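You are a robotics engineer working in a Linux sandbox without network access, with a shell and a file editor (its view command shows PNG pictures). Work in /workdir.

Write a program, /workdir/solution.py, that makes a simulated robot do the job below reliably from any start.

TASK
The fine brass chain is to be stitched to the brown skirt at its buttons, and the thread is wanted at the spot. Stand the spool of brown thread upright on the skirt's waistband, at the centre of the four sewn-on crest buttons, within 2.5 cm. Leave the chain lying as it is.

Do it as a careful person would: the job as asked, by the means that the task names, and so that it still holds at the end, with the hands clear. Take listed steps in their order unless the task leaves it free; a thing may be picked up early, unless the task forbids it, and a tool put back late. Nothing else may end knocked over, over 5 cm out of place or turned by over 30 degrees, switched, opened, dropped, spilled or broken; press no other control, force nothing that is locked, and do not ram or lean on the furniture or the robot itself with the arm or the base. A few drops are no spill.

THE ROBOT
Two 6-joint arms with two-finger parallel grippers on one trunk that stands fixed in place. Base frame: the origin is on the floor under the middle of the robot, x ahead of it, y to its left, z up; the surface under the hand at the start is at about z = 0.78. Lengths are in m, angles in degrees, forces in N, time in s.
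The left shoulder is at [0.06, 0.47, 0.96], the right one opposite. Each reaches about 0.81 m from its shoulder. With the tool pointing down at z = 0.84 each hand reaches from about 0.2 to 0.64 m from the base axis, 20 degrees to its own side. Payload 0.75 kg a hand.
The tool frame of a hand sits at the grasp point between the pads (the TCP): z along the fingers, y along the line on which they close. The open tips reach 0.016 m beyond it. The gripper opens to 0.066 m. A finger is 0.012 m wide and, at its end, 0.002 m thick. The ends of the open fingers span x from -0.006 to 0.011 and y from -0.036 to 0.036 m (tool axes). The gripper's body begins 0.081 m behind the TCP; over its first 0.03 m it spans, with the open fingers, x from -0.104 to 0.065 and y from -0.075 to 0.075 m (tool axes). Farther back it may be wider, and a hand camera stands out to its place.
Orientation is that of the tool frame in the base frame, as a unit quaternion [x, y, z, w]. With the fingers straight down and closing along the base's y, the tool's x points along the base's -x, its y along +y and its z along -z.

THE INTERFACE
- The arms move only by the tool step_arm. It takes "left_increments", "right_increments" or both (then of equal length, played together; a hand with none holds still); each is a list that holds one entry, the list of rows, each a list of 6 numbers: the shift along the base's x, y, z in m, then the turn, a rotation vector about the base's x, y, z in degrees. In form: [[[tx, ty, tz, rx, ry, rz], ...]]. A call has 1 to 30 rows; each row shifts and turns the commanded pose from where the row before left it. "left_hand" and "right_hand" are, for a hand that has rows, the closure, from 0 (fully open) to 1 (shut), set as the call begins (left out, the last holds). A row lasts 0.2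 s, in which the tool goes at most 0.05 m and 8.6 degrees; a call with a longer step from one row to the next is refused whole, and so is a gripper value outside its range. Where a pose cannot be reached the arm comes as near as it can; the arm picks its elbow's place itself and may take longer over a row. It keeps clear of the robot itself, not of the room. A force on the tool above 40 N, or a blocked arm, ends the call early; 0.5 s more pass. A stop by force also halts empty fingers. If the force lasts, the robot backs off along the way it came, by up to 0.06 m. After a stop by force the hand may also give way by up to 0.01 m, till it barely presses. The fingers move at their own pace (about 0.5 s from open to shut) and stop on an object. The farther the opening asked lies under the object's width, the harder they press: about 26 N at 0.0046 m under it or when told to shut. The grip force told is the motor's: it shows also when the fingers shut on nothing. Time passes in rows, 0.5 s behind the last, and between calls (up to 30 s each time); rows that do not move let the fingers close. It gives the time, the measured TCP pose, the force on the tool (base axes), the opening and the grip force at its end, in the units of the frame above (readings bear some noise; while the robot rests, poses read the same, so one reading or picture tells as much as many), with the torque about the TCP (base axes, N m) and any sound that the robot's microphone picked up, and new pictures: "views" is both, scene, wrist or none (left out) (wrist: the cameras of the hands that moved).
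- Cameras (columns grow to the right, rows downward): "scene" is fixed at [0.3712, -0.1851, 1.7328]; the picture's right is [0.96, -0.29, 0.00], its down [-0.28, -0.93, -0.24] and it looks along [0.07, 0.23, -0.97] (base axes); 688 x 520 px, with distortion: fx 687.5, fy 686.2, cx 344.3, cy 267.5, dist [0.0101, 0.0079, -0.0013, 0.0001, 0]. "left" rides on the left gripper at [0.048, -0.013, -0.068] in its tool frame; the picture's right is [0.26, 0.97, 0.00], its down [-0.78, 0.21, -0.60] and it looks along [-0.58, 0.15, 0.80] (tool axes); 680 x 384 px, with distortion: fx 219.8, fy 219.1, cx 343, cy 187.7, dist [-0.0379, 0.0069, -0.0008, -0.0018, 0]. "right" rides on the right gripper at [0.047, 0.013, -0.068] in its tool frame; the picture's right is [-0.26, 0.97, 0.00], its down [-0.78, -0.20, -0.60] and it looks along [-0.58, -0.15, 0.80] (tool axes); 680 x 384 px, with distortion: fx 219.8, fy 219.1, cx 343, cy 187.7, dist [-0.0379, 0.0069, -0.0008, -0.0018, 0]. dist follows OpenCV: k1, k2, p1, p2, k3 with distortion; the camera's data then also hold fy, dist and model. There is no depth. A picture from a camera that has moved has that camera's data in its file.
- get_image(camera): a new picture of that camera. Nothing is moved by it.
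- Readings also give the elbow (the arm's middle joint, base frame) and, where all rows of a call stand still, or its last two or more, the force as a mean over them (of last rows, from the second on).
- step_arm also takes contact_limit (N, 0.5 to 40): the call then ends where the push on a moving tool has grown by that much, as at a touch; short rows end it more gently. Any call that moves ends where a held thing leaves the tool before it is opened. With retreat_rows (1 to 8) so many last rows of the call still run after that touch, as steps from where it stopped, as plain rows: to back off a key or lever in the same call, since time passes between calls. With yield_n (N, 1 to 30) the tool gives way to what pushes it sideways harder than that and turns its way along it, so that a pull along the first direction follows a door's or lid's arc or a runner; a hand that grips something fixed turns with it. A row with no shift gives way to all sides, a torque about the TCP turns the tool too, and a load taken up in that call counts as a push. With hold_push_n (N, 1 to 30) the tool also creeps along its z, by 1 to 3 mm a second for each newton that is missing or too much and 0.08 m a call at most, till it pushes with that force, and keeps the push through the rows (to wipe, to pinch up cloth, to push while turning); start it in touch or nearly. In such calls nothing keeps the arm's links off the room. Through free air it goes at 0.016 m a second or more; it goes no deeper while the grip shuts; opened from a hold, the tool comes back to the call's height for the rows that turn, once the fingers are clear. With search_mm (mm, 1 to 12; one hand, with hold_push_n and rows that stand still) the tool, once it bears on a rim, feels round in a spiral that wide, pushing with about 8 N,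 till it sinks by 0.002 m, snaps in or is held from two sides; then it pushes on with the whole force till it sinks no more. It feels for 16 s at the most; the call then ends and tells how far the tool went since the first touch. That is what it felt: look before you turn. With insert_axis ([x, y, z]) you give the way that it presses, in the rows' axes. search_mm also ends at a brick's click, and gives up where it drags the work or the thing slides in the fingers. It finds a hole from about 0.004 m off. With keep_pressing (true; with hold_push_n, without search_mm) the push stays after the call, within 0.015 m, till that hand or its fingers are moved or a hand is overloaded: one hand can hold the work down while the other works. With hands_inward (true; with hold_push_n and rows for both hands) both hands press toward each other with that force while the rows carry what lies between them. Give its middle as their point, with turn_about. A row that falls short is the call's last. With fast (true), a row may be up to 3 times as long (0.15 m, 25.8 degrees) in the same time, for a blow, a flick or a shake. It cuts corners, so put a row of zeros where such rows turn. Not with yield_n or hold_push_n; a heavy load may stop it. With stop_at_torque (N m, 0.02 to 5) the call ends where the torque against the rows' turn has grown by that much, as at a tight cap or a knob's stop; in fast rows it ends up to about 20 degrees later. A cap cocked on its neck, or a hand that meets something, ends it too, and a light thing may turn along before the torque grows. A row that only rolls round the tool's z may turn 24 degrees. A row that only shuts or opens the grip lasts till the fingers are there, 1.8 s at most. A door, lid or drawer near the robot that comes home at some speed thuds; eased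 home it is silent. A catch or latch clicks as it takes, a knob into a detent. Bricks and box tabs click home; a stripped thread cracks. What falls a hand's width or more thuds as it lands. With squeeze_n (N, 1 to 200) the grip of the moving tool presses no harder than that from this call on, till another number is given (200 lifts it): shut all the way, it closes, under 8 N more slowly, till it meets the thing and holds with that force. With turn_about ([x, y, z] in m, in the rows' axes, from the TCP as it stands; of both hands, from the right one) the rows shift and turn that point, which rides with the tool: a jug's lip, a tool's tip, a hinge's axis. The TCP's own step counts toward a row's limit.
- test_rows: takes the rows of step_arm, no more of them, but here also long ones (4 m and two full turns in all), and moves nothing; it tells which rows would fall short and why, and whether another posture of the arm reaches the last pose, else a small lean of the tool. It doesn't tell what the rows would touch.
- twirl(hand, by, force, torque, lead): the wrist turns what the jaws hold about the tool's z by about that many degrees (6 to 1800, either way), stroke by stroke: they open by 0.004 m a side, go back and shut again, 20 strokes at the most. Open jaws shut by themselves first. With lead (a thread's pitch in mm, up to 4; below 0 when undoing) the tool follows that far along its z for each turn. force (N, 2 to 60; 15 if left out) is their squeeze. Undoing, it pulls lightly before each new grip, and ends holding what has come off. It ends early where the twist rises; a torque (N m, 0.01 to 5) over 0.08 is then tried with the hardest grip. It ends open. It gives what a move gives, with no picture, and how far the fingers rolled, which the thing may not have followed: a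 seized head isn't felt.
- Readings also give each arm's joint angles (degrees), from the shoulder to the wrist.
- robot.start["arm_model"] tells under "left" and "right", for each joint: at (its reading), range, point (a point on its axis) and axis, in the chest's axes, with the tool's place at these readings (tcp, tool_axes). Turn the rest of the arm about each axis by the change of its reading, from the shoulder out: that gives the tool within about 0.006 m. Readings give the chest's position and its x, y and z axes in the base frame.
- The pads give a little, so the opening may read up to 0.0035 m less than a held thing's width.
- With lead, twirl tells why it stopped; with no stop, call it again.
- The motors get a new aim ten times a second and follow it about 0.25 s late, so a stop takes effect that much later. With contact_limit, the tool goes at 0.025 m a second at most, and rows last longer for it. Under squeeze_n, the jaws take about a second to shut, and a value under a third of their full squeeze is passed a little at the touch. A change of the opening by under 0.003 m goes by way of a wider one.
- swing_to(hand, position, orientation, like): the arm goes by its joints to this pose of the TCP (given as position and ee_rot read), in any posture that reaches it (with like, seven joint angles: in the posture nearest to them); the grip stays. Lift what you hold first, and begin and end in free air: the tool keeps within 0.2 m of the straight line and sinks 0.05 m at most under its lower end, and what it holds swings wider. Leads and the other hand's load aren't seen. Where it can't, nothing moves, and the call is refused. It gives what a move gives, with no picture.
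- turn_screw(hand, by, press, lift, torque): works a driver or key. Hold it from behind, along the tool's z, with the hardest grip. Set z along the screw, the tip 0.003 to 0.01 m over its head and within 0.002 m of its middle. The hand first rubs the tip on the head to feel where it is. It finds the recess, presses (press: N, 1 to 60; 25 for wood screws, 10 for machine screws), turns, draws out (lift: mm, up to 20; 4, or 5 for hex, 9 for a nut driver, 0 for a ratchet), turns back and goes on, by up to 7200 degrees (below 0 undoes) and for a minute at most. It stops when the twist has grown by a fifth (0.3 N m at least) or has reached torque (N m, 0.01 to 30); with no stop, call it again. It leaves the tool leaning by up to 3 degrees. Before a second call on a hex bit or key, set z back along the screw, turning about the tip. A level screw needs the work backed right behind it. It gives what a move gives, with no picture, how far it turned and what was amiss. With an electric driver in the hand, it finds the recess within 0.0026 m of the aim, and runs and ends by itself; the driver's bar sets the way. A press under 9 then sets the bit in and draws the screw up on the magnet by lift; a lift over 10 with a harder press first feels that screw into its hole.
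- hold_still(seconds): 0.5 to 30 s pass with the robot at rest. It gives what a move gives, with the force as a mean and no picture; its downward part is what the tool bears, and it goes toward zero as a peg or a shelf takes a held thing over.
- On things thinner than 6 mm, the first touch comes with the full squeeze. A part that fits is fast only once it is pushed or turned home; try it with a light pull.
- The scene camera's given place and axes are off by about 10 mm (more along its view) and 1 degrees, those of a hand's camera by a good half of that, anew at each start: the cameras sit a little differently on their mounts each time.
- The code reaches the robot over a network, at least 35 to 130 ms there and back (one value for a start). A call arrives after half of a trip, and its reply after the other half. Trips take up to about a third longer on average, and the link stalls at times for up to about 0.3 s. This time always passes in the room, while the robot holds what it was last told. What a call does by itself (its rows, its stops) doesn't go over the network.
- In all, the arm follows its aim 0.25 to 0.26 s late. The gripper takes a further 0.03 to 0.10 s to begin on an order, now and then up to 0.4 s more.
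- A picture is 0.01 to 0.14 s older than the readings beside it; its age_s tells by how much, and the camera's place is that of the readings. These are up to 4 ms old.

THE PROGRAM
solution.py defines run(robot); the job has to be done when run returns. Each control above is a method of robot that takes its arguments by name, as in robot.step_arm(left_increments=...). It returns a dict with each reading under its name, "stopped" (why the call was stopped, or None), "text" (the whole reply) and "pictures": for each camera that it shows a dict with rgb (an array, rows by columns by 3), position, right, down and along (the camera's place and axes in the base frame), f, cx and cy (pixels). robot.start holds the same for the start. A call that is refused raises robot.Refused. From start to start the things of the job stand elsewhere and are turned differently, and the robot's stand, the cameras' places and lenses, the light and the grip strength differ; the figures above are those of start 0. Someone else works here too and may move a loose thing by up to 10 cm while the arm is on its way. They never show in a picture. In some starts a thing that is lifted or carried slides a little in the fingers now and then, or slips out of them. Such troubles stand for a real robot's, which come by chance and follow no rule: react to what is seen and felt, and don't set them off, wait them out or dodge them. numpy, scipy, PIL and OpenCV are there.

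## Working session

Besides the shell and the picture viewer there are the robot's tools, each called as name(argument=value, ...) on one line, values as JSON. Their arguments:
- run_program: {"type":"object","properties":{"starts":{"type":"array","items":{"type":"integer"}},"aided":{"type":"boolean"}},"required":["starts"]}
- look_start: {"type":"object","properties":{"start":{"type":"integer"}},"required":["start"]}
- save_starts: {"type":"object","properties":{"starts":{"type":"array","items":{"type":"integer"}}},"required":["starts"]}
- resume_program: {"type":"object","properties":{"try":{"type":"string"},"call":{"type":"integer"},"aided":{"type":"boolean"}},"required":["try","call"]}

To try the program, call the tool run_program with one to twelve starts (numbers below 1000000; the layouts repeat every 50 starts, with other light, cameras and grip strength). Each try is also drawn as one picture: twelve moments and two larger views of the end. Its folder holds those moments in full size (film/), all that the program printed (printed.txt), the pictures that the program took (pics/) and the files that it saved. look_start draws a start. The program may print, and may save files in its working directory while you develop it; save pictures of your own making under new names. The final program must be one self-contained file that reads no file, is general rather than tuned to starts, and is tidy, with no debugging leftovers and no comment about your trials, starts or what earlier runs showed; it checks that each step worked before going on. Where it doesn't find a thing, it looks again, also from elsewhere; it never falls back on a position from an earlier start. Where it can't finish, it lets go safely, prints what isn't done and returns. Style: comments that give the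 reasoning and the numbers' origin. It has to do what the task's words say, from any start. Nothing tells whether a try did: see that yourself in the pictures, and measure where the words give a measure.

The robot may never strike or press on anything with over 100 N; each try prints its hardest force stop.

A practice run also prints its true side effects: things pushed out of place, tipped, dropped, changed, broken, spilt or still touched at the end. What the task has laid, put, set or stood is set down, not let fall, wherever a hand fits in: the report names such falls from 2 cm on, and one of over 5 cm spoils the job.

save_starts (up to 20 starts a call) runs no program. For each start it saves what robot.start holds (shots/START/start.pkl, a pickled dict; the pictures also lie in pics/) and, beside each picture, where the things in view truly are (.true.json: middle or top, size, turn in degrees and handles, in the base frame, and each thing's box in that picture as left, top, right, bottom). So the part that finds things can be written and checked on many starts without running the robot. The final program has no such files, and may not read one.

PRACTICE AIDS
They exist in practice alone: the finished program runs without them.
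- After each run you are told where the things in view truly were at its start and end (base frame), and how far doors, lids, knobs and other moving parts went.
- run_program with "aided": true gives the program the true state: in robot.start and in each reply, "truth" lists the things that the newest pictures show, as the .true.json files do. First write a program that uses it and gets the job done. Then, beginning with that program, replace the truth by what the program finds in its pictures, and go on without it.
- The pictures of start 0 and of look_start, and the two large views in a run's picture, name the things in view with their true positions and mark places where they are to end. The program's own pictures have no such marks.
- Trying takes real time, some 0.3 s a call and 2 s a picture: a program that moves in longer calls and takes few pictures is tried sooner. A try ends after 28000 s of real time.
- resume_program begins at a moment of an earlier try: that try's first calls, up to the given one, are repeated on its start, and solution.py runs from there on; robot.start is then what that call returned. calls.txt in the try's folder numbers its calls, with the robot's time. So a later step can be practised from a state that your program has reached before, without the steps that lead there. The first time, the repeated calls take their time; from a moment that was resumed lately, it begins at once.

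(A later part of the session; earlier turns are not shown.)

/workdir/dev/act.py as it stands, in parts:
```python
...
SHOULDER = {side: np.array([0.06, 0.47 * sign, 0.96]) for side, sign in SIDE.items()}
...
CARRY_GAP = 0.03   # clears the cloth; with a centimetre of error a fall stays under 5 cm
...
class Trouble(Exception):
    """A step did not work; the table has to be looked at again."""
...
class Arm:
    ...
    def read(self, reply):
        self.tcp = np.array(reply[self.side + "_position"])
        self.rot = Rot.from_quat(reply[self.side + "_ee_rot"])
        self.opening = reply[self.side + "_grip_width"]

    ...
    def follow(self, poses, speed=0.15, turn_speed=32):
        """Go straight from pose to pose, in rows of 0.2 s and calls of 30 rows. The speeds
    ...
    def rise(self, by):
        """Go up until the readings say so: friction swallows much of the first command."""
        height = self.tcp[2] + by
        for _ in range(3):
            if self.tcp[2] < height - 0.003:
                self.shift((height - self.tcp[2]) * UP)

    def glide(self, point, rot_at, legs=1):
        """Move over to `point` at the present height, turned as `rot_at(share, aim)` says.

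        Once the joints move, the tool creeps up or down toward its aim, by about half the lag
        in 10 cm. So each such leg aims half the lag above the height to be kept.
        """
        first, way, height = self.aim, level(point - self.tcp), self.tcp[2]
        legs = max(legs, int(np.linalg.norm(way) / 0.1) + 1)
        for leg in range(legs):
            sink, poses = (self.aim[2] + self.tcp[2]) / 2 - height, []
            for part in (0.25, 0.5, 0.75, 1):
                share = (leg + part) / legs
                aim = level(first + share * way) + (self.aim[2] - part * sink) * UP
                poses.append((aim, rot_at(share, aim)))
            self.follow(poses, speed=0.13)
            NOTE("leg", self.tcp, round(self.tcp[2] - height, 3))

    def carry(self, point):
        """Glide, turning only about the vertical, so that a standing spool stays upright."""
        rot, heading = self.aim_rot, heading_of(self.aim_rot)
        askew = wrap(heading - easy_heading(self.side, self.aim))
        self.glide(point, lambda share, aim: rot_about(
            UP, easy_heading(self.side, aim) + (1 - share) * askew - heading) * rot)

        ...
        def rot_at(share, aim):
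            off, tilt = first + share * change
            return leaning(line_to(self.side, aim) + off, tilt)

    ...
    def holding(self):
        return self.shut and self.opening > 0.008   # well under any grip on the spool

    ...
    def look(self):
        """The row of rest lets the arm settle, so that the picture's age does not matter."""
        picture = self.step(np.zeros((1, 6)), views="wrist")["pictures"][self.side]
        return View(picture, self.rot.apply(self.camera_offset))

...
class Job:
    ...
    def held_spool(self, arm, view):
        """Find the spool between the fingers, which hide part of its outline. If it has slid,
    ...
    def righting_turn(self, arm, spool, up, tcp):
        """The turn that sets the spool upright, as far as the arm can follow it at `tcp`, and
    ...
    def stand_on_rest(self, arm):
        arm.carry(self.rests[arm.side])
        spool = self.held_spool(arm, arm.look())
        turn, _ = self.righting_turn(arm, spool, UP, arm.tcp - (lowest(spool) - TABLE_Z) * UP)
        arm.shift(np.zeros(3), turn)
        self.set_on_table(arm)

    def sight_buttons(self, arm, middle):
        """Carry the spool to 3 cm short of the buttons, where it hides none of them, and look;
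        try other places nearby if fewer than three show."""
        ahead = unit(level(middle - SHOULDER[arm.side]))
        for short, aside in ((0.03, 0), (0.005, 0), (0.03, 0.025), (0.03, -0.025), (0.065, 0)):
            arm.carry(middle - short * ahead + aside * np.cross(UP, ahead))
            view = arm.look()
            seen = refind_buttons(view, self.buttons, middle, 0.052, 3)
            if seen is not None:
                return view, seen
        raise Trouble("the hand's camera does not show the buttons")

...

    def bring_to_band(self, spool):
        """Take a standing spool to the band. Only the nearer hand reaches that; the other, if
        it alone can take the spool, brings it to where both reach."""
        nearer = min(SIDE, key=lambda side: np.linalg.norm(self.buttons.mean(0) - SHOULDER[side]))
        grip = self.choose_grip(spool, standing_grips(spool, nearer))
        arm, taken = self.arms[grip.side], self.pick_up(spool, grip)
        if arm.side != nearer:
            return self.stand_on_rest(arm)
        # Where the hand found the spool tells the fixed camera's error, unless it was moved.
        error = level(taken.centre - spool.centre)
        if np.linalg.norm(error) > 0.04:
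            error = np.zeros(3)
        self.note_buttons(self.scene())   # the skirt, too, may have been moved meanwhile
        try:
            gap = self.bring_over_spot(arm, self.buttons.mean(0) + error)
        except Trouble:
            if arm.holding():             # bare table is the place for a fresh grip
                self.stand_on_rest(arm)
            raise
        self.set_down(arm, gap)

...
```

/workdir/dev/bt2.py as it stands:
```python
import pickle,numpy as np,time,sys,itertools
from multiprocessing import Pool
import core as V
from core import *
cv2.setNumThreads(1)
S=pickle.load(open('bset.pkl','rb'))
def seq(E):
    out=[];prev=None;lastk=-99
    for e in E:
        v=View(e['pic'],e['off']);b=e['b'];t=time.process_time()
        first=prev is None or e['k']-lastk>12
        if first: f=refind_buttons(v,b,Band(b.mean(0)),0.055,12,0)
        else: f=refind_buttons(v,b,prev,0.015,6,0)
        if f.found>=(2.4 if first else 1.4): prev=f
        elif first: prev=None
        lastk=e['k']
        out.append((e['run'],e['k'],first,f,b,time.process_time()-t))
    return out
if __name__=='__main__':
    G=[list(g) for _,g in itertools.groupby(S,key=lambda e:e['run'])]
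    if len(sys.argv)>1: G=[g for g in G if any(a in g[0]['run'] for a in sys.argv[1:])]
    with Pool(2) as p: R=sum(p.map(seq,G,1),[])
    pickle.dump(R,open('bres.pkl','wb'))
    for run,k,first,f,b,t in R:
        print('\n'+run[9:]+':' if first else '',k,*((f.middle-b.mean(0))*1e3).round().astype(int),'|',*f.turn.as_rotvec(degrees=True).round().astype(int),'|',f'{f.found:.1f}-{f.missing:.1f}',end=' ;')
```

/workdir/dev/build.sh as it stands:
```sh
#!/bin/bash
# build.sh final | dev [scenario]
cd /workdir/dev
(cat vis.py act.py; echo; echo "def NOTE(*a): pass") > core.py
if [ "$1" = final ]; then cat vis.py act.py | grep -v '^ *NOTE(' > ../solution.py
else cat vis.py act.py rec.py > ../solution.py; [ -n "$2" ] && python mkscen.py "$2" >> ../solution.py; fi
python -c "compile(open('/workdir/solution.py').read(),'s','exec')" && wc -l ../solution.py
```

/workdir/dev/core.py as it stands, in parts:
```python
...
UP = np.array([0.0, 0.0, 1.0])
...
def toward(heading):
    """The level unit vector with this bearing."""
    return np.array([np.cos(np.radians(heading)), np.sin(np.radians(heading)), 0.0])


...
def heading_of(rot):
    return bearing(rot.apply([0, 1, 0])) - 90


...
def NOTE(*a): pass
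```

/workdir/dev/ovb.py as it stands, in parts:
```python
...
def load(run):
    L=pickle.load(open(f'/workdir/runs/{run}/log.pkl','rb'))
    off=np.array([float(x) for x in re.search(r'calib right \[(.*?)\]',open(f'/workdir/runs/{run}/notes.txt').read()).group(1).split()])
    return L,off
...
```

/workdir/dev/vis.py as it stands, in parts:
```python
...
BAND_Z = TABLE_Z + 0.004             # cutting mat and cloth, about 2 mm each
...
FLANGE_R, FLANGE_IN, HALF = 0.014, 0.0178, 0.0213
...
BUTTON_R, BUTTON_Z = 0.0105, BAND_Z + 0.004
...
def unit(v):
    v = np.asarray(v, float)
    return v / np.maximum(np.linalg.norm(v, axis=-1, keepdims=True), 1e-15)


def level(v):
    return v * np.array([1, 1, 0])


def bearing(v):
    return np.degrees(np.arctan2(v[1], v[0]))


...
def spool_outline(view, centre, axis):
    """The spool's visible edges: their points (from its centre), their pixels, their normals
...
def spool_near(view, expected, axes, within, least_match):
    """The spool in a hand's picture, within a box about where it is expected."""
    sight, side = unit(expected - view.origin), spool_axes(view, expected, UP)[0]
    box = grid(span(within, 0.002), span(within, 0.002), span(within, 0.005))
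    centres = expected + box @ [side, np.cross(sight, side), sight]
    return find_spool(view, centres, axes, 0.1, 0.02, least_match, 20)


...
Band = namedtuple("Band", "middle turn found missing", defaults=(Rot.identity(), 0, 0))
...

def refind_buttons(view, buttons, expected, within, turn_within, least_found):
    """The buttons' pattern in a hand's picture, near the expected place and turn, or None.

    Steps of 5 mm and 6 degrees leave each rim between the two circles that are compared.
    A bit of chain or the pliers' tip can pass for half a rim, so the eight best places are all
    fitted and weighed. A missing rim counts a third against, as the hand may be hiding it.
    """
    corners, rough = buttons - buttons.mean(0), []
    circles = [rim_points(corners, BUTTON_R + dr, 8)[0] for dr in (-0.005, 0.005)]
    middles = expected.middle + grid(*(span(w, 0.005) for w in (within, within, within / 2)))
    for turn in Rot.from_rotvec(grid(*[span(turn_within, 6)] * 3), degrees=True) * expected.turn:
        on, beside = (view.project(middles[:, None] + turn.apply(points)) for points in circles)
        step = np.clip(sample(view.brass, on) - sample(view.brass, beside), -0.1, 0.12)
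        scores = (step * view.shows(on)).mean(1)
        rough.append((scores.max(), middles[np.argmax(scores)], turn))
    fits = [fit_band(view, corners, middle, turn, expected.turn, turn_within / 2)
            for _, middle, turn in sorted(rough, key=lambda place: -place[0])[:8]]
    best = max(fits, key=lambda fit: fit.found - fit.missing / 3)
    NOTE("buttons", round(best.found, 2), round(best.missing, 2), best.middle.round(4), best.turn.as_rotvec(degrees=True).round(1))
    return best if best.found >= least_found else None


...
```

View /workdir/dev/z.png

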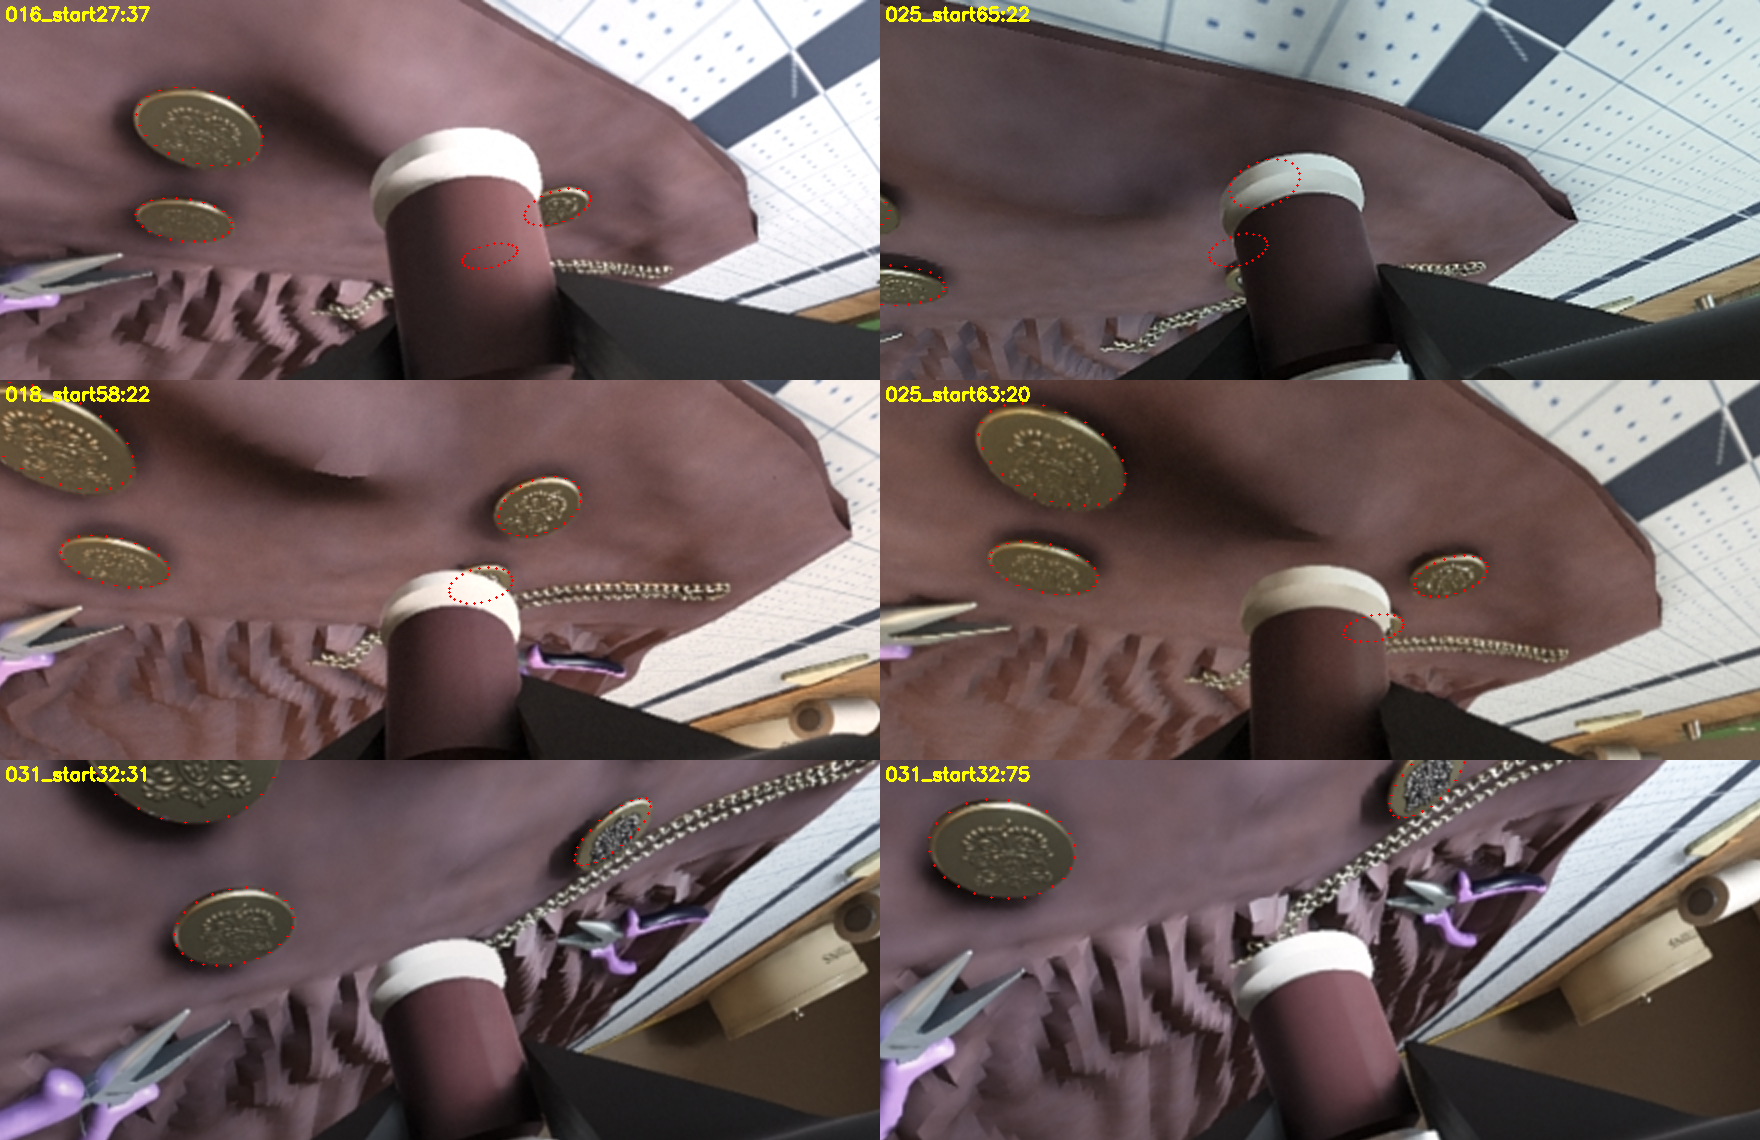

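```bash
cd /workdir/dev; python - <<'E'
import pickle,numpy as np
from core import *
S={(e['run'],e['k']):e for e in pickle.load(open('bset.pkl','rb'))}
rows=[]
for run,k,first,f,b,t in pickle.load(open('bres.pkl','rb')):
    e=S[run,k]; h=heading_of(e['rot']); ah=toward(h); d=e['tcp']+e['rot'].apply([0.008,0,0.007])-f.middle
    rows.append((d@ah*1e3,d@np.cross(UP,ah)*1e3,d[2]*1e3,f.found,first))
A=np.array(rows);F=A[A[:,4]==1]
print('first: along',np.percentile(F[:,0],[0,10,50,90,100]).round(),'aside',np.percentile(F[:,1],[0,10,50,90,100]).round(),'z',np.percentile(F[:,2],[0,10,50,90,100]).round())
for r in F[np.argsort(F[:,1])]: print(*r[:3].round().astype(int),round(r[3],1),end=' ; ')
E
```

```text
first: along [-50. -38. -28. -19.  15.] aside [-7. -2.  7. 13. 63.] z [33. 35. 40. 51. 54.]
3 -7 34 2.0 ; 15 -3 35 2.5 ; -28 -3 40 3.6 ; 4 -3 45 2.2 ; -30 -2 36 3.7 ; -26 -2 42 3.6 ; -32 -2 50 3.6 ; -25 -1 45 2.8 ; -29 2 38 3.5 ; -28 2 44 3.8 ; -38 3 40 3.6 ; -24 3 48 3.2 ; -20 3 51 3.0 ; -28 4 37 2.9 ; -34 5 51 2.8 ; -28 5 39 3.5 ; -30 5 38 3.6 ; -27 5 37 3.0 ; -21 5 37 3.3 ; -21 5 54 3.2 ; -25 5 53 3.4 ; -33 5 39 3.3 ; -26 6 46 2.8 ; -31 6 33 3.1 ; -38 6 36 3.5 ; -27 7 48 3.8 ; -31 7 39 3.0 ; -29 7 47 3.3 ; -34 7 36 3.4 ; -27 8 40 3.6 ; -28 8 40 3.2 ; -22 9 47 2.7 ; -28 9 33 3.5 ; -36 9 38 3.2 ; -30 9 47 3.6 ; -21 9 48 3.4 ; -30 9 38 3.2 ; -20 9 37 3.2 ; -38 9 35 3.3 ; -33 10 34 3.3 ; -27 11 46 3.2 ; -21 11 52 3.3 ; -50 12 42 3.0 ; -39 12 44 3.5 ; -21 13 51 3.3 ; -26 13 38 3.3 ; -32 13 35 3.4 ; -36 13 49 3.3 ; -35 14 37 3.2 ; -18 15 48 3.3 ; -8 22 53 2.6 ; -43 22 49 2.3 ; -19 63 44 2.2 ; 
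```

```bash
cd /workdir/dev; python - <<'E'
s=open('vis.py').read()
s=s.replace('''def refind_buttons(view''','''def blank_out(view, spool):
    """Paint the spool over in `brass`, or its flange may pass for a button that it hides."""
    px = spool_outline(view, spool.centre, spool.axis)[1]
    px += 3 * unit(px - px.mean(0))  # the blur's width
    cloth = float(np.percentile(view.brass, 10))
    cv2.fillConvexPoly(view.brass, cv2.convexHull(px.astype(np.int32)), cloth)


def refind_buttons(view''')
open('vis.py','w').write(s)

s=open('act.py').read()
a=s.index('    def glide(self'); b=s.index('    def carry(self')
s=s[:a]+'''    def lag_after(self, move):
        """How far under its aim the tool is to be expected after this move.

        Coming back toward the shoulder, the elbow's bending alone lowers the tool by up to twice
        the way; the shoulder has to lift against that, and friction leaves it 2 cm behind.
        Otherwise the tool creeps toward its aim once the joints move, by about half the lag.
        """
        outward = move @ unit(level(self.tcp - SHOULDER[self.side]))
        lifting = outward < 0 and move[2] > 2 * outward
        return max((self.aim[2] - self.tcp[2]) / 2, 0.02 if lifting else -np.inf)

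    def nudge(self, move, turn):
        """A short move from the measured pose. The aim is raised first and lowered last."""
        allowance = self.lag_after(move) - (self.aim[2] - self.tcp[2])
        self.follow([(self.aim + max(allowance, 0) * UP, self.aim_rot),
                     (self.aim + move + allowance * UP, turn * self.aim_rot)], 0.05, 20)

    def glide(self, point, rot_at, legs=1):
        """Move over to `point` at the present height, turned as `rot_at(share, aim)` says.
        The height is corrected at least every 10 cm."""
        first, way, height = self.aim, level(point - self.tcp), self.tcp[2]
        legs = max(legs, int(np.linalg.norm(way) / 0.1) + 1)
        for leg in range(legs):
            sink, poses = self.aim[2] - height - self.lag_after(way / legs), []
            for part in (0, 0.25, 0.5, 0.75, 1):
                share = (leg + part) / legs
                aim = level(first + share * way) + (self.aim[2] - min(sink, part * sink)) * UP
                poses.append((aim, rot_at(share, aim)))
            self.follow(poses, speed=0.13)
            NOTE("leg", self.tcp, round(self.tcp[2] - height, 3))

'''+s[b:]
a=s.index('    def sight_buttons(self'); b=s.index('    def bring_to_band(self')
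s=s[:a]+'''    def look_at_band(self, arm, expected, within, turn_within, least_found):
        """The held spool and the band, or None for that, from one picture."""
        view = arm.look()
        spool = self.held_spool(arm, view)
        blank_out(view, spool)
        return spool, refind_buttons(view, self.buttons, expected, within, turn_within, least_found)

    def sight_band(self, arm, error):
        """Carry the spool to 35 mm short of the spot, where it hides little, and look: first
        allowing for the fixed camera's `error`, then from places around.

        The search spans twice the errors given for the arm and the cameras. It has to find well
        over two rims, as two buttons side by side leave the band's tilt open.
        """
        middle = self.buttons.mean(0)
        ahead = unit(level(middle - SHOULDER[arm.side]))
        around = [0.025 * toward(bearing(ahead) + a) for a in (-90, 180, 90, 0)]
        for away in [error] + around:
            arm.carry(middle + self.spot - 0.035 * ahead + away)
            spool, band = self.look_at_band(arm, Band(middle), 0.055, 12, 2.4)
            if band is not None:
                return spool, band
        raise Trouble("the hand's camera does not show the buttons")

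    def bring_over_spot(self, arm, error):
        """Steer the spool, upright, to 14 mm over the spot and within 4 mm; return that gap.
        Larger moves are made 26 mm up, so that it cannot drag the cloth or the chain."""
        spool, band = self.sight_band(arm, error)
        for moves_left in range(7, -1, -1):
            up = band.turn.apply(UP)
            target = band.middle + band.turn.apply(self.spot) + (BAND_Z - BUTTON_Z + HALF) * up
            turn, tilt_left = self.righting_turn(arm, spool, up, arm.tcp + target - spool.centre)
            if tilt_left > 15:
                raise Trouble("the spool has swung too far in the grip")
            # The band is truly level, so undoing its turn gives the way in the room.
            miss = band.turn.inv().apply(target - arm.tcp - turn.apply(spool.centre - arm.tcp))
            gap, off, turning = -miss[2], np.linalg.norm(level(miss)), turn.magnitude() > 0
            NOTE("place", (miss * 1e3).round(1), "turn", turn.as_rotvec(degrees=True).round(1), round(tilt_left, 1))
            if gap < 0.022 and off < 0.004 and not turning:
                return gap
            if not moves_left:            # sticking joints may leave it just outside that aim
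                if off < 0.01 and np.degrees(turn.magnitude()) + tilt_left < 15:
                    return gap
                raise Trouble("the hand does not settle over the centre of the buttons")
            hover, before = 0.026 if off > 0.012 or turning else 0.014, arm.tcp
            if gap < hover - 0.012:
                arm.rise(hover - gap)
            arm.nudge(miss + hover * UP - (arm.tcp - before), turn)
            # The near buttons may now be out of view. Within 15 mm, under half the distance
            # between the pairs, one pair cannot be taken for the other.
            spool, again = self.look_at_band(arm, band, 0.015, 6, 1.4)
            band = again or band

'''+s[b:]
s=s.replace("gap = self.bring_over_spot(arm, self.buttons.mean(0) + error)","gap = self.bring_over_spot(arm, error)")
s=s.replace('''            if arm.holding():             # bare table is the place for a fresh grip
                self.stand_on_rest(arm)
''','''            if arm.holding():             # bare table is the place for a fresh grip
                arm.rise(CARRY_GAP / 2)
                self.stand_on_rest(arm)
''')
open('act.py','w').write(s)
E
./build.sh dev; awk 'length>100 && !/NOTE/' vis.py act.py
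python - <<'E'
import re
s=open('/workdir/dev/bt2.py').read()
s=s.replace("        first=prev is None","""        sp=spool_near(v,e['tcp']+e['rot'].apply([0.008,0,0.007]),[UP],0.012,0.3)
        if sp: blank_out(v,sp)
        else: print('nospool',e['run'],e['k'])
        first=prev is None""")
open('/workdir/dev/bt2.py','w').write(s)
E
python bt2.py start27 start65 start58 start63 start32 start24 start0 start69
```

```text
1152 ../solution.py

24: 108 -5 22 -4 | -1 -1 1 | 2.8-1.2 ; 110 -5 21 -4 | -1 -2 1 | 2.1-0.9 ; 112 -4 19 -4 | 1 -1 3 | 2.2-1.0 ;
27: 37 4 13 -4 | 0 2 0 | 2.3-1.7 ;
27: 39 8 9 -5 | 4 5 6 | 2.2-0.5 ;
27: 41 5 12 -4 | 1 0 0 | 2.0-1.0 ;
27: 119 5 10 -5 | 0 2 0 | 2.7-1.1 ; 121 5 10 -4 | 0 1 -1 | 1.9-0.9 ; 123 6 8 -5 | 2 1 2 | 2.1-1.1 ;
58: 22 -9 -25 -5 | 1 2 -3 | 2.6-1.3 ; 24 -10 -21 -3 | 3 2 -1 | 2.3-1.0 ; 26 -10 -22 -3 | 3 2 0 | 2.5-1.0 ;
63: 20 -18 -2 1 | 3 3 -5 | 2.6-1.4 ; 22 -18 0 3 | 3 2 -5 | 2.1-0.9 ; 24 -17 -1 2 | 4 1 -4 | 2.2-0.8 ;
65: 22 -6 -20 1 | -2 -1 0 | 2.2-1.8 ;
65: 24 -6 -22 -2 | -1 -2 2 | 2.5-0.5 ; 26 -7 -20 -2 | -3 -1 0 | 2.8-0.9 ;
69: 22 5 -18 4 | 2 -2 -2 | 2.8-1.2 ; 24 4 -16 4 | 2 -1 -2 | 2.5-1.2 ; 26 4 -17 4 | 2 -1 -2 | 2.7-1.3 ;
0: 46 25 -18 -1 | 1 2 -4 | 2.8-1.2 ; 48 25 -16 0 | 1 1 -3 | 2.2-0.8 ; 50 26 -17 0 | 1 3 -3 | 2.2-1.1 ;
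0: 49 23 -19 0 | 0 3 -3 | 2.9-1.1 ; 51 24 -16 0 | 1 1 -3 | 2.2-0.8 ; 53 25 -17 0 | 0 3 -2 | 2.5-1.0 ;
32: 22 -11 26 -16 | -8 -1 8 | 3.3-0.7 ; 24 -5 22 -15 | -9 -2 7 | 3.8-0.2 ; 29 2 11 -13 | -8 -3 7 | 2.0-0.0 ; 31 -11 24 -17 | -9 -1 8 | 2.0-0.4 ; 33 -10 25 -16 | -9 -1 8 | 2.0-0.4 ;
32: 73 -7 21 -16 | -9 -1 7 | 3.6-0.4 ; 75 -8 23 -15 | -8 -1 7 | 1.4-0.2 ; 77 -10 27 -16 | -9 -1 8 | 1.9-0.4 ;
32: 113 -10 23 -17 | -9 0 7 | 3.6-0.4 ; 115 -2 19 -13 | -10 -1 6 | 3.3-0.7 ; 117 -10 30 -13 | -8 -1 8 | 2.7-1.3 ; 121 0 14 -14 | -8 -3 7 | 2.5-0.0 ; 123 -3 13 -17 | -8 -3 7 | 2.3-0.0 ; 125 -12 25 -18 | -8 0 8 | 2.2-0.5 ; 127 -10 24 -17 | -8 -2 8 | 1.7-0.3 ; 129 -9 24 -18 | -8 -2 8 | 1.6-0.4 ; 131 -10 25 -18 | -8 -1 8 | 1.6-0.4 ; 133 -11 27 -18 | -8 0 8 | 2.1-0.8 ;
```

run_program(starts=[32,80,81,82,83,84])

```text
start 32: the program ran to its end; ended at 65 s after 45 calls; force stops 0; side effects: none; picture: runs/032_start32/film.png
truly, at the start (base frame, m): thread spool middle [0.416, -0.04, 0.801], turned 128.0 degrees; gathered skirt middle [0.742, -0.105, 0.786], its own corners [[0.598, 0.048, 0.789], [0.614, -0.262, 0.789], [0.997, -0.377, 0.783], [0.99, 0.156, 0.783]], 100% lying open; fine brass chain middle [0.668, -0.038, 0.788]; spare crest button middle [0.515, 0.26, 0.785], turned 40.0 degrees; spare crest button middle [0.53, 0.3, 0.785], turned -70.0 degrees; sewn crest button middle [0.62, -0.061, 0.786], turned -89.0 degrees; spare crest button middle [0.585, 0.31, 0.785], turned -150.0 degrees; sewn crest button middle [0.627, -0.155, 0.787], turned -93.0 degrees; sewn crest button middle [0.655, -0.059, 0.786], turned -58.0 degrees; sewn crest button middle [0.661, -0.154, 0.786], turned -97.0 degrees
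truly, at the end (base frame, m): thread spool middle [0.648, -0.105, 0.805], turned 98.0 degrees; gathered skirt middle [0.742, -0.105, 0.786], its own corners [[0.598, 0.048, 0.789], [0.614, -0.262, 0.789], [0.997, -0.377, 0.783], [0.99, 0.155, 0.783]], 100% lying open; fine brass chain middle [0.668, -0.038, 0.788]; spare crest button middle [0.515, 0.26, 0.785], turned 40.0 degrees; spare crest button middle [0.53, 0.3, 0.785], turned -70.0 degrees; spare crest button middle [0.585, 0.31, 0.785], turned -150.0 degrees; white dish middle [0.54, 0.46, 0.79], turned -90.0 degrees; large cog charm middle [0.585, -0.485, 0.783], turned -90.0 degrees; sewn crest button middle [0.627, -0.155, 0.787], turned -93.0 degrees
truly, parts that move: chain-nose pliers grip turns from 21 (shut) to 0 (open) degrees: 20.8 at the start, 20.8 to 20.8 on the way, 20.8 at the end; chain-nose pliers grip turns from 17 (shut) to 0 (open) degrees: 17 at the start, 17 to 17 on the way, 17 at the end; chain-nose pliers grip turns from 21 (shut) to 0 (open) degrees: 20.8 at the start, 20.8 to 20.8 on the way, 20.8 at the end
Done: the spool stands 7 mm from the buttons' centre.

start 80: the program ran to its end; ended at 60 s after 42 calls; force stops 0; side effects: none; picture: runs/032_start80/film.png
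truly, at the start (base frame, m): thread spool middle [0.367, 0.117, 0.801], turned -51.0 degrees; gathered skirt middle [0.742, -0.105, 0.786], its own corners [[0.598, 0.048, 0.789], [0.614, -0.261, 0.789], [0.997, -0.377, 0.783], [0.99, 0.156, 0.783]], 100% lying open; fine brass chain middle [0.668, -0.038, 0.788]; spare crest button middle [0.515, 0.26, 0.785], turned 40.0 degrees; spare crest button middle [0.53, 0.3, 0.785], turned -70.0 degrees; spare crest button middle [0.585, 0.31, 0.785], turned -150.0 degrees; white dish middle [0.54, 0.46, 0.79], turned -90.0 degrees; sewn crest button middle [0.62, -0.061, 0.786], turned -89.0 degrees; marking chalk middle [0.723, 0.283, 0.786], turned -70.0 degrees
truly, at the end (base frame, m): thread spool middle [0.649, -0.111, 0.805], turned -77.0 degrees; gathered skirt middle [0.742, -0.105, 0.786], its own corners [[0.598, 0.048, 0.789], [0.614, -0.261, 0.789], [0.997, -0.377, 0.783], [0.99, 0.156, 0.783]], 100% lying open; fine brass chain middle [0.668, -0.038, 0.788]; spare crest button middle [0.515, 0.26, 0.785], turned 40.0 degrees; spare crest button middle [0.53, 0.3, 0.785], turned -70.0 degrees; spare crest button middle [0.585, 0.31, 0.785], turned -150.0 degrees; white dish middle [0.54, 0.46, 0.79], turned -90.0 degrees; large cog charm middle [0.585, -0.485, 0.783], turned -90.0 degrees; sewn crest button middle [0.627, -0.155, 0.787], turned -93.0 degrees; small cog charm middle [0.61, -0.518, 0.783], turned -65.0 degrees
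truly, parts that move: chain-nose pliers grip turns from 17 (shut) to 0 (open) degrees: 17 at the start, 17 to 17 on the way, 17 at the end; chain-nose pliers grip turns from 17 (shut) to 0 (open) degrees: 17 at the start, 17 to 17 on the way, 17 at the end; chain-nose pliers grip turns from 21 (shut) to 0 (open) degrees: 20.8 at the start, 20.8 to 20.8 on the way, 20.8 at the end; chain-nose pliers grip turns from 21 (shut) to 0 (open) degrees: 20.8 at the start, 20.8 to 20.8 on the way, 20.8 at the end
Done: the spool stands 8 mm from the buttons' centre.

start 81: the program ran to its end; ended at 84 s after 51 calls; force stops 0; side effects: none; picture: runs/032_start81/film.png
truly, at the start (base frame, m): thread spool middle [0.401, 0.101, 0.801], turned -108.0 degrees; gathered skirt middle [0.742, -0.105, 0.786], its own corners [[0.598, 0.048, 0.789], [0.614, -0.261, 0.789], [0.997, -0.377, 0.783], [0.99, 0.156, 0.783]], 100% lying open; fine brass chain middle [0.668, -0.038, 0.788]; sewn crest button middle [0.627, -0.155, 0.787], turned -93.0 degrees; sewn crest button middle [0.62, -0.061, 0.786], turned -89.0 degrees; sewn crest button middle [0.661, -0.154, 0.786], turned -97.0 degrees; sewn crest button middle [0.655, -0.059, 0.786], turned -58.0 degrees; spare crest button middle [0.515, 0.26, 0.785], turned 40.0 degrees; chain-nose pliers grip middle [0.714, -0.221, 0.788], turned to 20.8 degrees (shut 21.0, open 0.0); large cog charm middle [0.585, -0.485, 0.783], turned -90.0 degrees; chain-nose pliers middle [0.73, -0.205, 0.787], turned 135.0 degrees; spare crest button middle [0.53, 0.3, 0.785], turned -70.0 degrees
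truly, at the end (base frame, m): thread spool middle [0.653, -0.107, 0.805], turned -155.0 degrees; gathered skirt middle [0.742, -0.105, 0.786], its own corners [[0.598, 0.048, 0.789], [0.614, -0.261, 0.789], [0.997, -0.377, 0.783], [0.99, 0.156, 0.783]], 100% lying open; fine brass chain middle [0.668, -0.038, 0.788]; spare crest button middle [0.515, 0.26, 0.785], turned 40.0 degrees; spare crest button middle [0.53, 0.3, 0.785], turned -70.0 degrees; spare crest button middle [0.585, 0.31, 0.785], turned -150.0 degrees; white dish middle [0.54, 0.46, 0.79], turned -90.0 degrees; large cog charm middle [0.585, -0.485, 0.783], turned -90.0 degrees; sewn crest button middle [0.627, -0.155, 0.787], turned -93.0 degrees; small cog charm middle [0.61, -0.518, 0.783], turned -65.0 degrees
truly, parts that move: chain-nose pliers grip turns from 21 (shut) to 0 (open) degrees: 20.8 at the start, 20.8 to 20.8 on the way, 20.8 at the end; chain-nose pliers grip turns from 17 (shut) to 0 (open) degrees: 17 at the start, 17 to 17 on the way, 17 at the end; chain-nose pliers grip turns from 21 (shut) to 0 (open) degrees: 20.8 at the start, 20.8 to 20.8 on the way, 20.8 at the end; chain-nose pliers grip turns from 17 (shut) to 0 (open) degrees: 17 at the start, 17 to 17 on the way, 17 at the end
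Trouble: the spool is no longer where it was seen.
Done: the spool stands 11 mm from the buttons' centre.

start 82: the program ran to its end; ended at 64 s after 43 calls; force stops 0; side effects: none; picture: runs/032_start82/film.png
truly, at the start (base frame, m): thread spool middle [0.416, -0.04, 0.801], turned 128.0 degrees; gathered skirt middle [0.742, -0.105, 0.786], its own corners [[0.598, 0.048, 0.789], [0.614, -0.261, 0.789], [0.997, -0.377, 0.783], [0.99, 0.156, 0.783]], 100% lying open; fine brass chain middle [0.668, -0.038, 0.788]; spare crest button middle [0.515, 0.26, 0.785], turned 40.0 degrees; sewn crest button middle [0.627, -0.155, 0.787], turned -93.0 degrees; spare crest button middle [0.53, 0.3, 0.785], turned -70.0 degrees; sewn crest button middle [0.661, -0.154, 0.786], turned -97.0 degrees; sewn crest button middle [0.62, -0.061, 0.786], turned -89.0 degrees; large cog charm middle [0.585, -0.485, 0.783], turned -90.0 degrees; spare crest button middle [0.585, 0.31, 0.785], turned -150.0 degrees; chain-nose pliers grip middle [0.714, -0.221, 0.788], turned to 20.8 degrees (shut 21.0, open 0.0); sewn crest button middle [0.655, -0.059, 0.786], turned -58.0 degrees; chain-nose pliers middle [0.73, -0.205, 0.787], turned 135.0 degrees; large cog charm middle [0.64, -0.492, 0.783], turned -40.0 degrees; chain-nose pliers middle [0.714, 0.014, 0.788], turned -103.0 degrees
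truly, at the end (base frame, m): thread spool middle [0.651, -0.105, 0.805], turned 100.0 degrees; gathered skirt middle [0.742, -0.105, 0.786], its own corners [[0.598, 0.048, 0.789], [0.614, -0.261, 0.789], [0.997, -0.377, 0.783], [0.99, 0.156, 0.783]], 100% lying open; fine brass chain middle [0.668, -0.038, 0.788]; spare crest button middle [0.515, 0.26, 0.785], turned 40.0 degrees; spare crest button middle [0.53, 0.3, 0.785], turned -70.0 degrees; spare crest button middle [0.585, 0.31, 0.785], turned -150.0 degrees; white dish middle [0.54, 0.46, 0.79], turned -90.0 degrees; large cog charm middle [0.585, -0.485, 0.783], turned -90.0 degrees; sewn crest button middle [0.627, -0.155, 0.787], turned -93.0 degrees
truly, parts that move: chain-nose pliers grip turns from 21 (shut) to 0 (open) degrees: 20.8 at the start, 20.8 to 20.8 on the way, 20.8 at the end; chain-nose pliers grip turns from 21 (shut) to 0 (open) degrees: 20.8 at the start, 20.8 to 20.8 on the way, 20.8 at the end; chain-nose pliers grip turns from 17 (shut) to 0 (open) degrees: 17 at the start, 17 to 17 on the way, 17 at the end
Done: the spool stands 10 mm from the buttons' centre.

start 83: the program ran to its end; ended at 65 s after 43 calls; force stops 0; side effects: none; picture: runs/032_start83/film.png
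truly, at the start (base frame, m): thread spool middle [0.401, 0.094, 0.801], turned 179.0 degrees; gathered skirt middle [0.742, -0.105, 0.786], its own corners [[0.598, 0.048, 0.789], [0.614, -0.261, 0.789], [0.997, -0.377, 0.783], [0.99, 0.156, 0.783]], 100% lying open; fine brass chain middle [0.668, -0.038, 0.788]; spare crest button middle [0.515, 0.26, 0.785], turned 40.0 degrees; spare crest button middle [0.53, 0.3, 0.785], turned -70.0 degrees; sewn crest button middle [0.627, -0.155, 0.787], turned -93.0 degrees; sewn crest button middle [0.62, -0.061, 0.786], turned -89.0 degrees; spare crest button middle [0.585, 0.31, 0.785], turned -150.0 degrees; sewn crest button middle [0.661, -0.154, 0.786], turned -97.0 degrees; sewn crest button middle [0.655, -0.059, 0.786], turned -58.0 degrees
truly, at the end (base frame, m): thread spool middle [0.651, -0.1, 0.805], turned 140.0 degrees; gathered skirt middle [0.742, -0.105, 0.786], its own corners [[0.598, 0.048, 0.789], [0.614, -0.261, 0.789], [0.997, -0.377, 0.783], [0.99, 0.156, 0.783]], 100% lying open; fine brass chain middle [0.668, -0.038, 0.788]; spare crest button middle [0.515, 0.26, 0.785], turned 40.0 degrees; spare crest button middle [0.53, 0.3, 0.785], turned -70.0 degrees; spare crest button middle [0.585, 0.31, 0.785], turned -150.0 degrees; white dish middle [0.54, 0.46, 0.79], turned -90.0 degrees; large cog charm middle [0.585, -0.485, 0.783], turned -90.0 degrees; sewn crest button middle [0.627, -0.155, 0.787], turned -93.0 degrees
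truly, parts that move: chain-nose pliers grip turns from 17 (shut) to 0 (open) degrees: 17 at the start, 17 to 17 on the way, 17 at the end; chain-nose pliers grip turns from 21 (shut) to 0 (open) degrees: 20.8 at the start, 20.8 to 20.8 on the way, 20.8 at the end; chain-nose pliers grip turns from 21 (shut) to 0 (open) degrees: 20.8 at the start, 20.8 to 20.8 on the way, 20.8 at the end
Done: the spool stands 12 mm from the buttons' centre.

start 84: the program ran to its end; ended at 87 s after 51 calls; force stops 0; side effects: none; picture: runs/032_start84/film.png
truly, at the start (base frame, m): thread spool middle [0.317, -0.042, 0.801], turned -113.0 degrees; gathered skirt middle [0.742, -0.105, 0.786], its own corners [[0.598, 0.048, 0.789], [0.614, -0.261, 0.789], [0.997, -0.377, 0.783], [0.99, 0.156, 0.783]], 100% lying open; fine brass chain middle [0.668, -0.038, 0.788]; sewn crest button middle [0.627, -0.155, 0.787], turned -93.0 degrees; sewn crest button middle [0.661, -0.154, 0.786], turned -97.0 degrees; sewn crest button middle [0.62, -0.061, 0.786], turned -89.0 degrees; spare crest button middle [0.515, 0.26, 0.785], turned 40.0 degrees; chain-nose pliers grip middle [0.714, -0.221, 0.788], turned to 20.8 degrees (shut 21.0, open 0.0); sewn crest button middle [0.655, -0.059, 0.786], turned -58.0 degrees; chain-nose pliers middle [0.73, -0.205, 0.787], turned 135.0 degrees; spare crest button middle [0.53, 0.3, 0.785], turned -70.0 degrees; small cog charm middle [0.61, -0.518, 0.783], turned -65.0 degrees; large cog charm middle [0.64, -0.492, 0.783], turned -40.0 degrees
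truly, at the end (base frame, m): thread spool middle [0.65, -0.104, 0.805], turned -153.0 degrees; gathered skirt middle [0.742, -0.105, 0.786], its own corners [[0.598, 0.048, 0.789], [0.614, -0.261, 0.789], [0.997, -0.377, 0.783], [0.99, 0.156, 0.783]], 100% lying open; fine brass chain middle [0.668, -0.038, 0.788]; spare crest button middle [0.515, 0.26, 0.785], turned 40.0 degrees; spare crest button middle [0.53, 0.3, 0.785], turned -70.0 degrees; white dish middle [0.54, 0.46, 0.79], turned -90.0 degrees; spare crest button middle [0.585, 0.31, 0.785], turned -150.0 degrees; large cog charm middle [0.585, -0.485, 0.783], turned -90.0 degrees; sewn crest button middle [0.627, -0.155, 0.787], turned -93.0 degrees
truly, parts that move: chain-nose pliers grip turns from 21 (shut) to 0 (open) degrees: 20.8 at the start, 20.8 to 20.8 on the way, 20.8 at the end; chain-nose pliers grip turns from 21 (shut) to 0 (open) degrees: 20.8 at the start, 20.8 to 20.8 on the way, 20.8 at the end; chain-nose pliers grip turns from 17 (shut) to 0 (open) degrees: 17 at the start, 17 to 17 on the way, 17 at the end
Trouble: the spool is no longer where it was seen.
Done: the spool stands 10 mm from the buttons' centre.
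```

```bash
cd /workdir; for s in 32 80 81 82 83 84; do echo "== $s"; grep -E "^[0-9]+ (leg|buttons|place|down|STOP)" runs/032_start$s/notes.txt | sed -E 's/leg \[[^]]*\]/leg/; s/turn \[0. 0. 0.\]//; s/  */ /g' | tr '\n' ';'; echo; done; grep -E "pick|survey|grip" runs/032_start8[14]/notes.txt | cut -c1-150
```

```text
== 32
21 leg 0.009;22 leg -0.0;23 leg -0.003;24 buttons 3.46 0.54 [ 0.6185 -0.0794 0.7714] [-8.3 -1. 7.9];24 place [ 38.1 28.2 -23.7] 3.1;26 buttons 2.5 0.46 [ 0.6273 -0.0887 0.7723] [-8.6 -1.1 7.3];26 place [ 0.6 -1.1 -26.2] 2.8;28 buttons 2.96 0.62 [ 0.6257 -0.0859 0.7722] [-9.3 -0.8 6.8];28 place [ 0.2 -0.5 -13.3] 3.4;34 down 0.0 4 -1;
== 80
17 leg -0.005;18 leg -0.005;19 leg -0.005;20 leg 0.01;21 buttons 3.33 0.67 [ 0.6396 -0.1093 0.7863] [ 2.5 2.2 -1.5];21 place [ 37.6 12. -34. ] 4.9;23 buttons 2.79 0.46 [ 0.6411 -0.1095 0.7864] [ 3.8 2.4 -0.1];23 place [ 1.8 -2.1 -24.4] 6.8;25 buttons 3.0 0.58 [ 0.6413 -0.1091 0.7868] [ 2.6 2.7 -1.2];25 place [ -0. 1.6 -11.3] 6.1;31 down -1.5 0 -4;
== 81
27 leg -0.001;28 leg -0.001;29 leg 0.007;30 leg -0.002;31 buttons 3.21 0.79 [ 0.6394 -0.105 0.7901] [-0.2 -1.6 -0.8];31 place [ 29.4 17.4 -23.4] 2.8;33 buttons 2.25 0.75 [ 0.6394 -0.1039 0.7893] [ 0.5 -3. -0.9];33 place [ -2.5 0.7 -23.3] 3.7;35 buttons 2.25 0.88 [ 0.6397 -0.1044 0.789 ] [ 1.1 -2.9 -0.2];35 place [ -2.8 -0.3 -17.8] 3.5;40 down -0.1 5 0;
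== 82
21 leg 0.009;22 leg -0.001;23 leg -0.001;24 buttons 3.33 0.67 [ 0.6189 -0.0776 0.7698] [-7.8 -1.4 9.4];24 place [ 41.1 30.1 -30.6] 4.7;26 buttons 2.0 0.58 [ 0.6271 -0.0873 0.7714] [-8.7 -1.9 7.8];26 place [ -1.3 -0.9 -25.5] 5.7;28 buttons 2.46 0.83 [ 0.6262 -0.0854 0.7714] [-8.8 -1. 8.2];28 place [ -1.5 -1.3 -16.2] 6.1;32 down 0.7 2 -3;
== 83
17 leg -0.004;18 leg -0.004;19 leg -0.005;20 leg 0.009;21 buttons 3.08 0.92 [ 0.6404 -0.1068 0.7825] [-1.4 1.6 -1.8];21 place [ 27.2 25.3 -37.3] 0.3;23 buttons 2.38 1.17 [ 0.641 -0.1065 0.7833] [-2.1 3.1 -1.5];23 place [ -0.4 2.2 -25. ] 1.8;25 buttons 2.79 1.21 [ 0.6408 -0.1064 0.7833] [-1.7 2.5 -2. ];25 place [ 0.2 -1.1 -11.5] 1.0;32 down 0.3 5 -1;
== 84
27 leg 0.01;28 leg -0.0;29 leg -0.003;30 buttons 2.62 1.38 [ 0.639 -0.1052 0.7813] [ 0.3 2.1 -1.2];30 place [ 27.9 16.2 -30.8] 1.3;32 buttons 2.0 1.0 [ 0.6391 -0.1056 0.7823] [ 0.3 1.2 -1.6];32 place [ 0.1 0.4 -23.6] 1.6;34 buttons 2.0 1.46 [ 0.6411 -0.1076 0.7818] [1.7 2.3 0.9];34 place [ 1.6 -2.5 -11.4] 1.0;40 down 0.9 3 -4;
runs/032_start81/notes.txt:3 survey [0.411 0.113 0.803] [-0. -0.  1.] 0.9 [ 0.654 -0.095  0.788] [0.008 0.001 0.   ] 0.3194 [[0.36, 0.06], [0.36, -0.1
runs/032_start81/notes.txt:4 grip right 0 45
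runs/032_start81/notes.txt:7 pick [0.4   0.111 0.803] [-0.02  0.02  1.  ] 0.87 miss [ 7.5  9.3 59. ]
runs/032_start81/notes.txt:14 survey [0.338 0.111 0.803] [ 0. -0.  1.] 0.85 [ 0.654 -0.095  0.788] [0.008 0.001 0.   ] 0.3776 [[0.36, 0.06], [0.36, -0
runs/032_start81/notes.txt:15 grip right 15 45
runs/032_start81/notes.txt:17 pick [0.329 0.106 0.799] [-0.03  0.02  1.  ] 0.83 miss [11.5  3.4 61.9]
runs/032_start81/notes.txt:19 pick [0.326 0.103 0.801] [-0.01  0.05  1.  ] 0.73 miss [-7.2  3.3 45.2]
runs/032_start81/notes.txt:21 pick [0.324 0.103 0.802] [-0.02  0.02  1.  ] 0.81 miss [-1.6  2.4 -0.5]
runs/032_start81/notes.txt:51 survey [ 0.666 -0.095  0.803] [ 0. -0.  1.] 0.9 [ 0.655 -0.095  0.788] [0.008 0.001 0.   ] 0.0113 [[0.36, 0.1], [0.36, -
runs/032_start84/notes.txt:3 survey [ 0.312 -0.058  0.803] [0. 0. 1.] 0.92 [ 0.645 -0.126  0.788] [0.008 0.001 0.   ] 0.3392 [[0.36, 0.1], [0.36, -0.1
runs/032_start84/notes.txt:4 grip right 25 45
runs/032_start84/notes.txt:7 pick [ 0.312 -0.036  0.8  ] [0.04 0.03 1.  ] 0.82 miss [-7.1 -0.  84.3]
runs/032_start84/notes.txt:14 survey [ 0.374 -0.041  0.804] [ 0. -0.  1.] 0.92 [ 0.645 -0.126  0.788] [0.008 0.001 0.   ] 0.2835 [[0.36, 0.1], [0.36, 
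runs/032_start84/notes.txt:15 grip right 25 45
runs/032_start84/notes.txt:17 pick [ 0.373 -0.018  0.799] [0.04 0.03 1.  ] 0.82 miss [-5.7  4.5 83. ]
runs/032_start84/notes.txt:19 pick [ 0.375 -0.021  0.802] [0.07 0.04 1.  ] 0.75 miss [-7.5 -4.7 46.8]
runs/032_start84/notes.txt:21 pick [ 0.376 -0.022  0.802] [ 0.05 -0.    1.  ] 0.68 miss [ 0.2 -1.4 -0.4]
runs/032_start84/notes.txt:51 survey [ 0.654 -0.123  0.804] [-0.  0.  1.] 0.96 [ 0.645 -0.126  0.788] [0.008 0.001 0.   ] 0.0101 [[0.36, 0.1], [0.36, 
```

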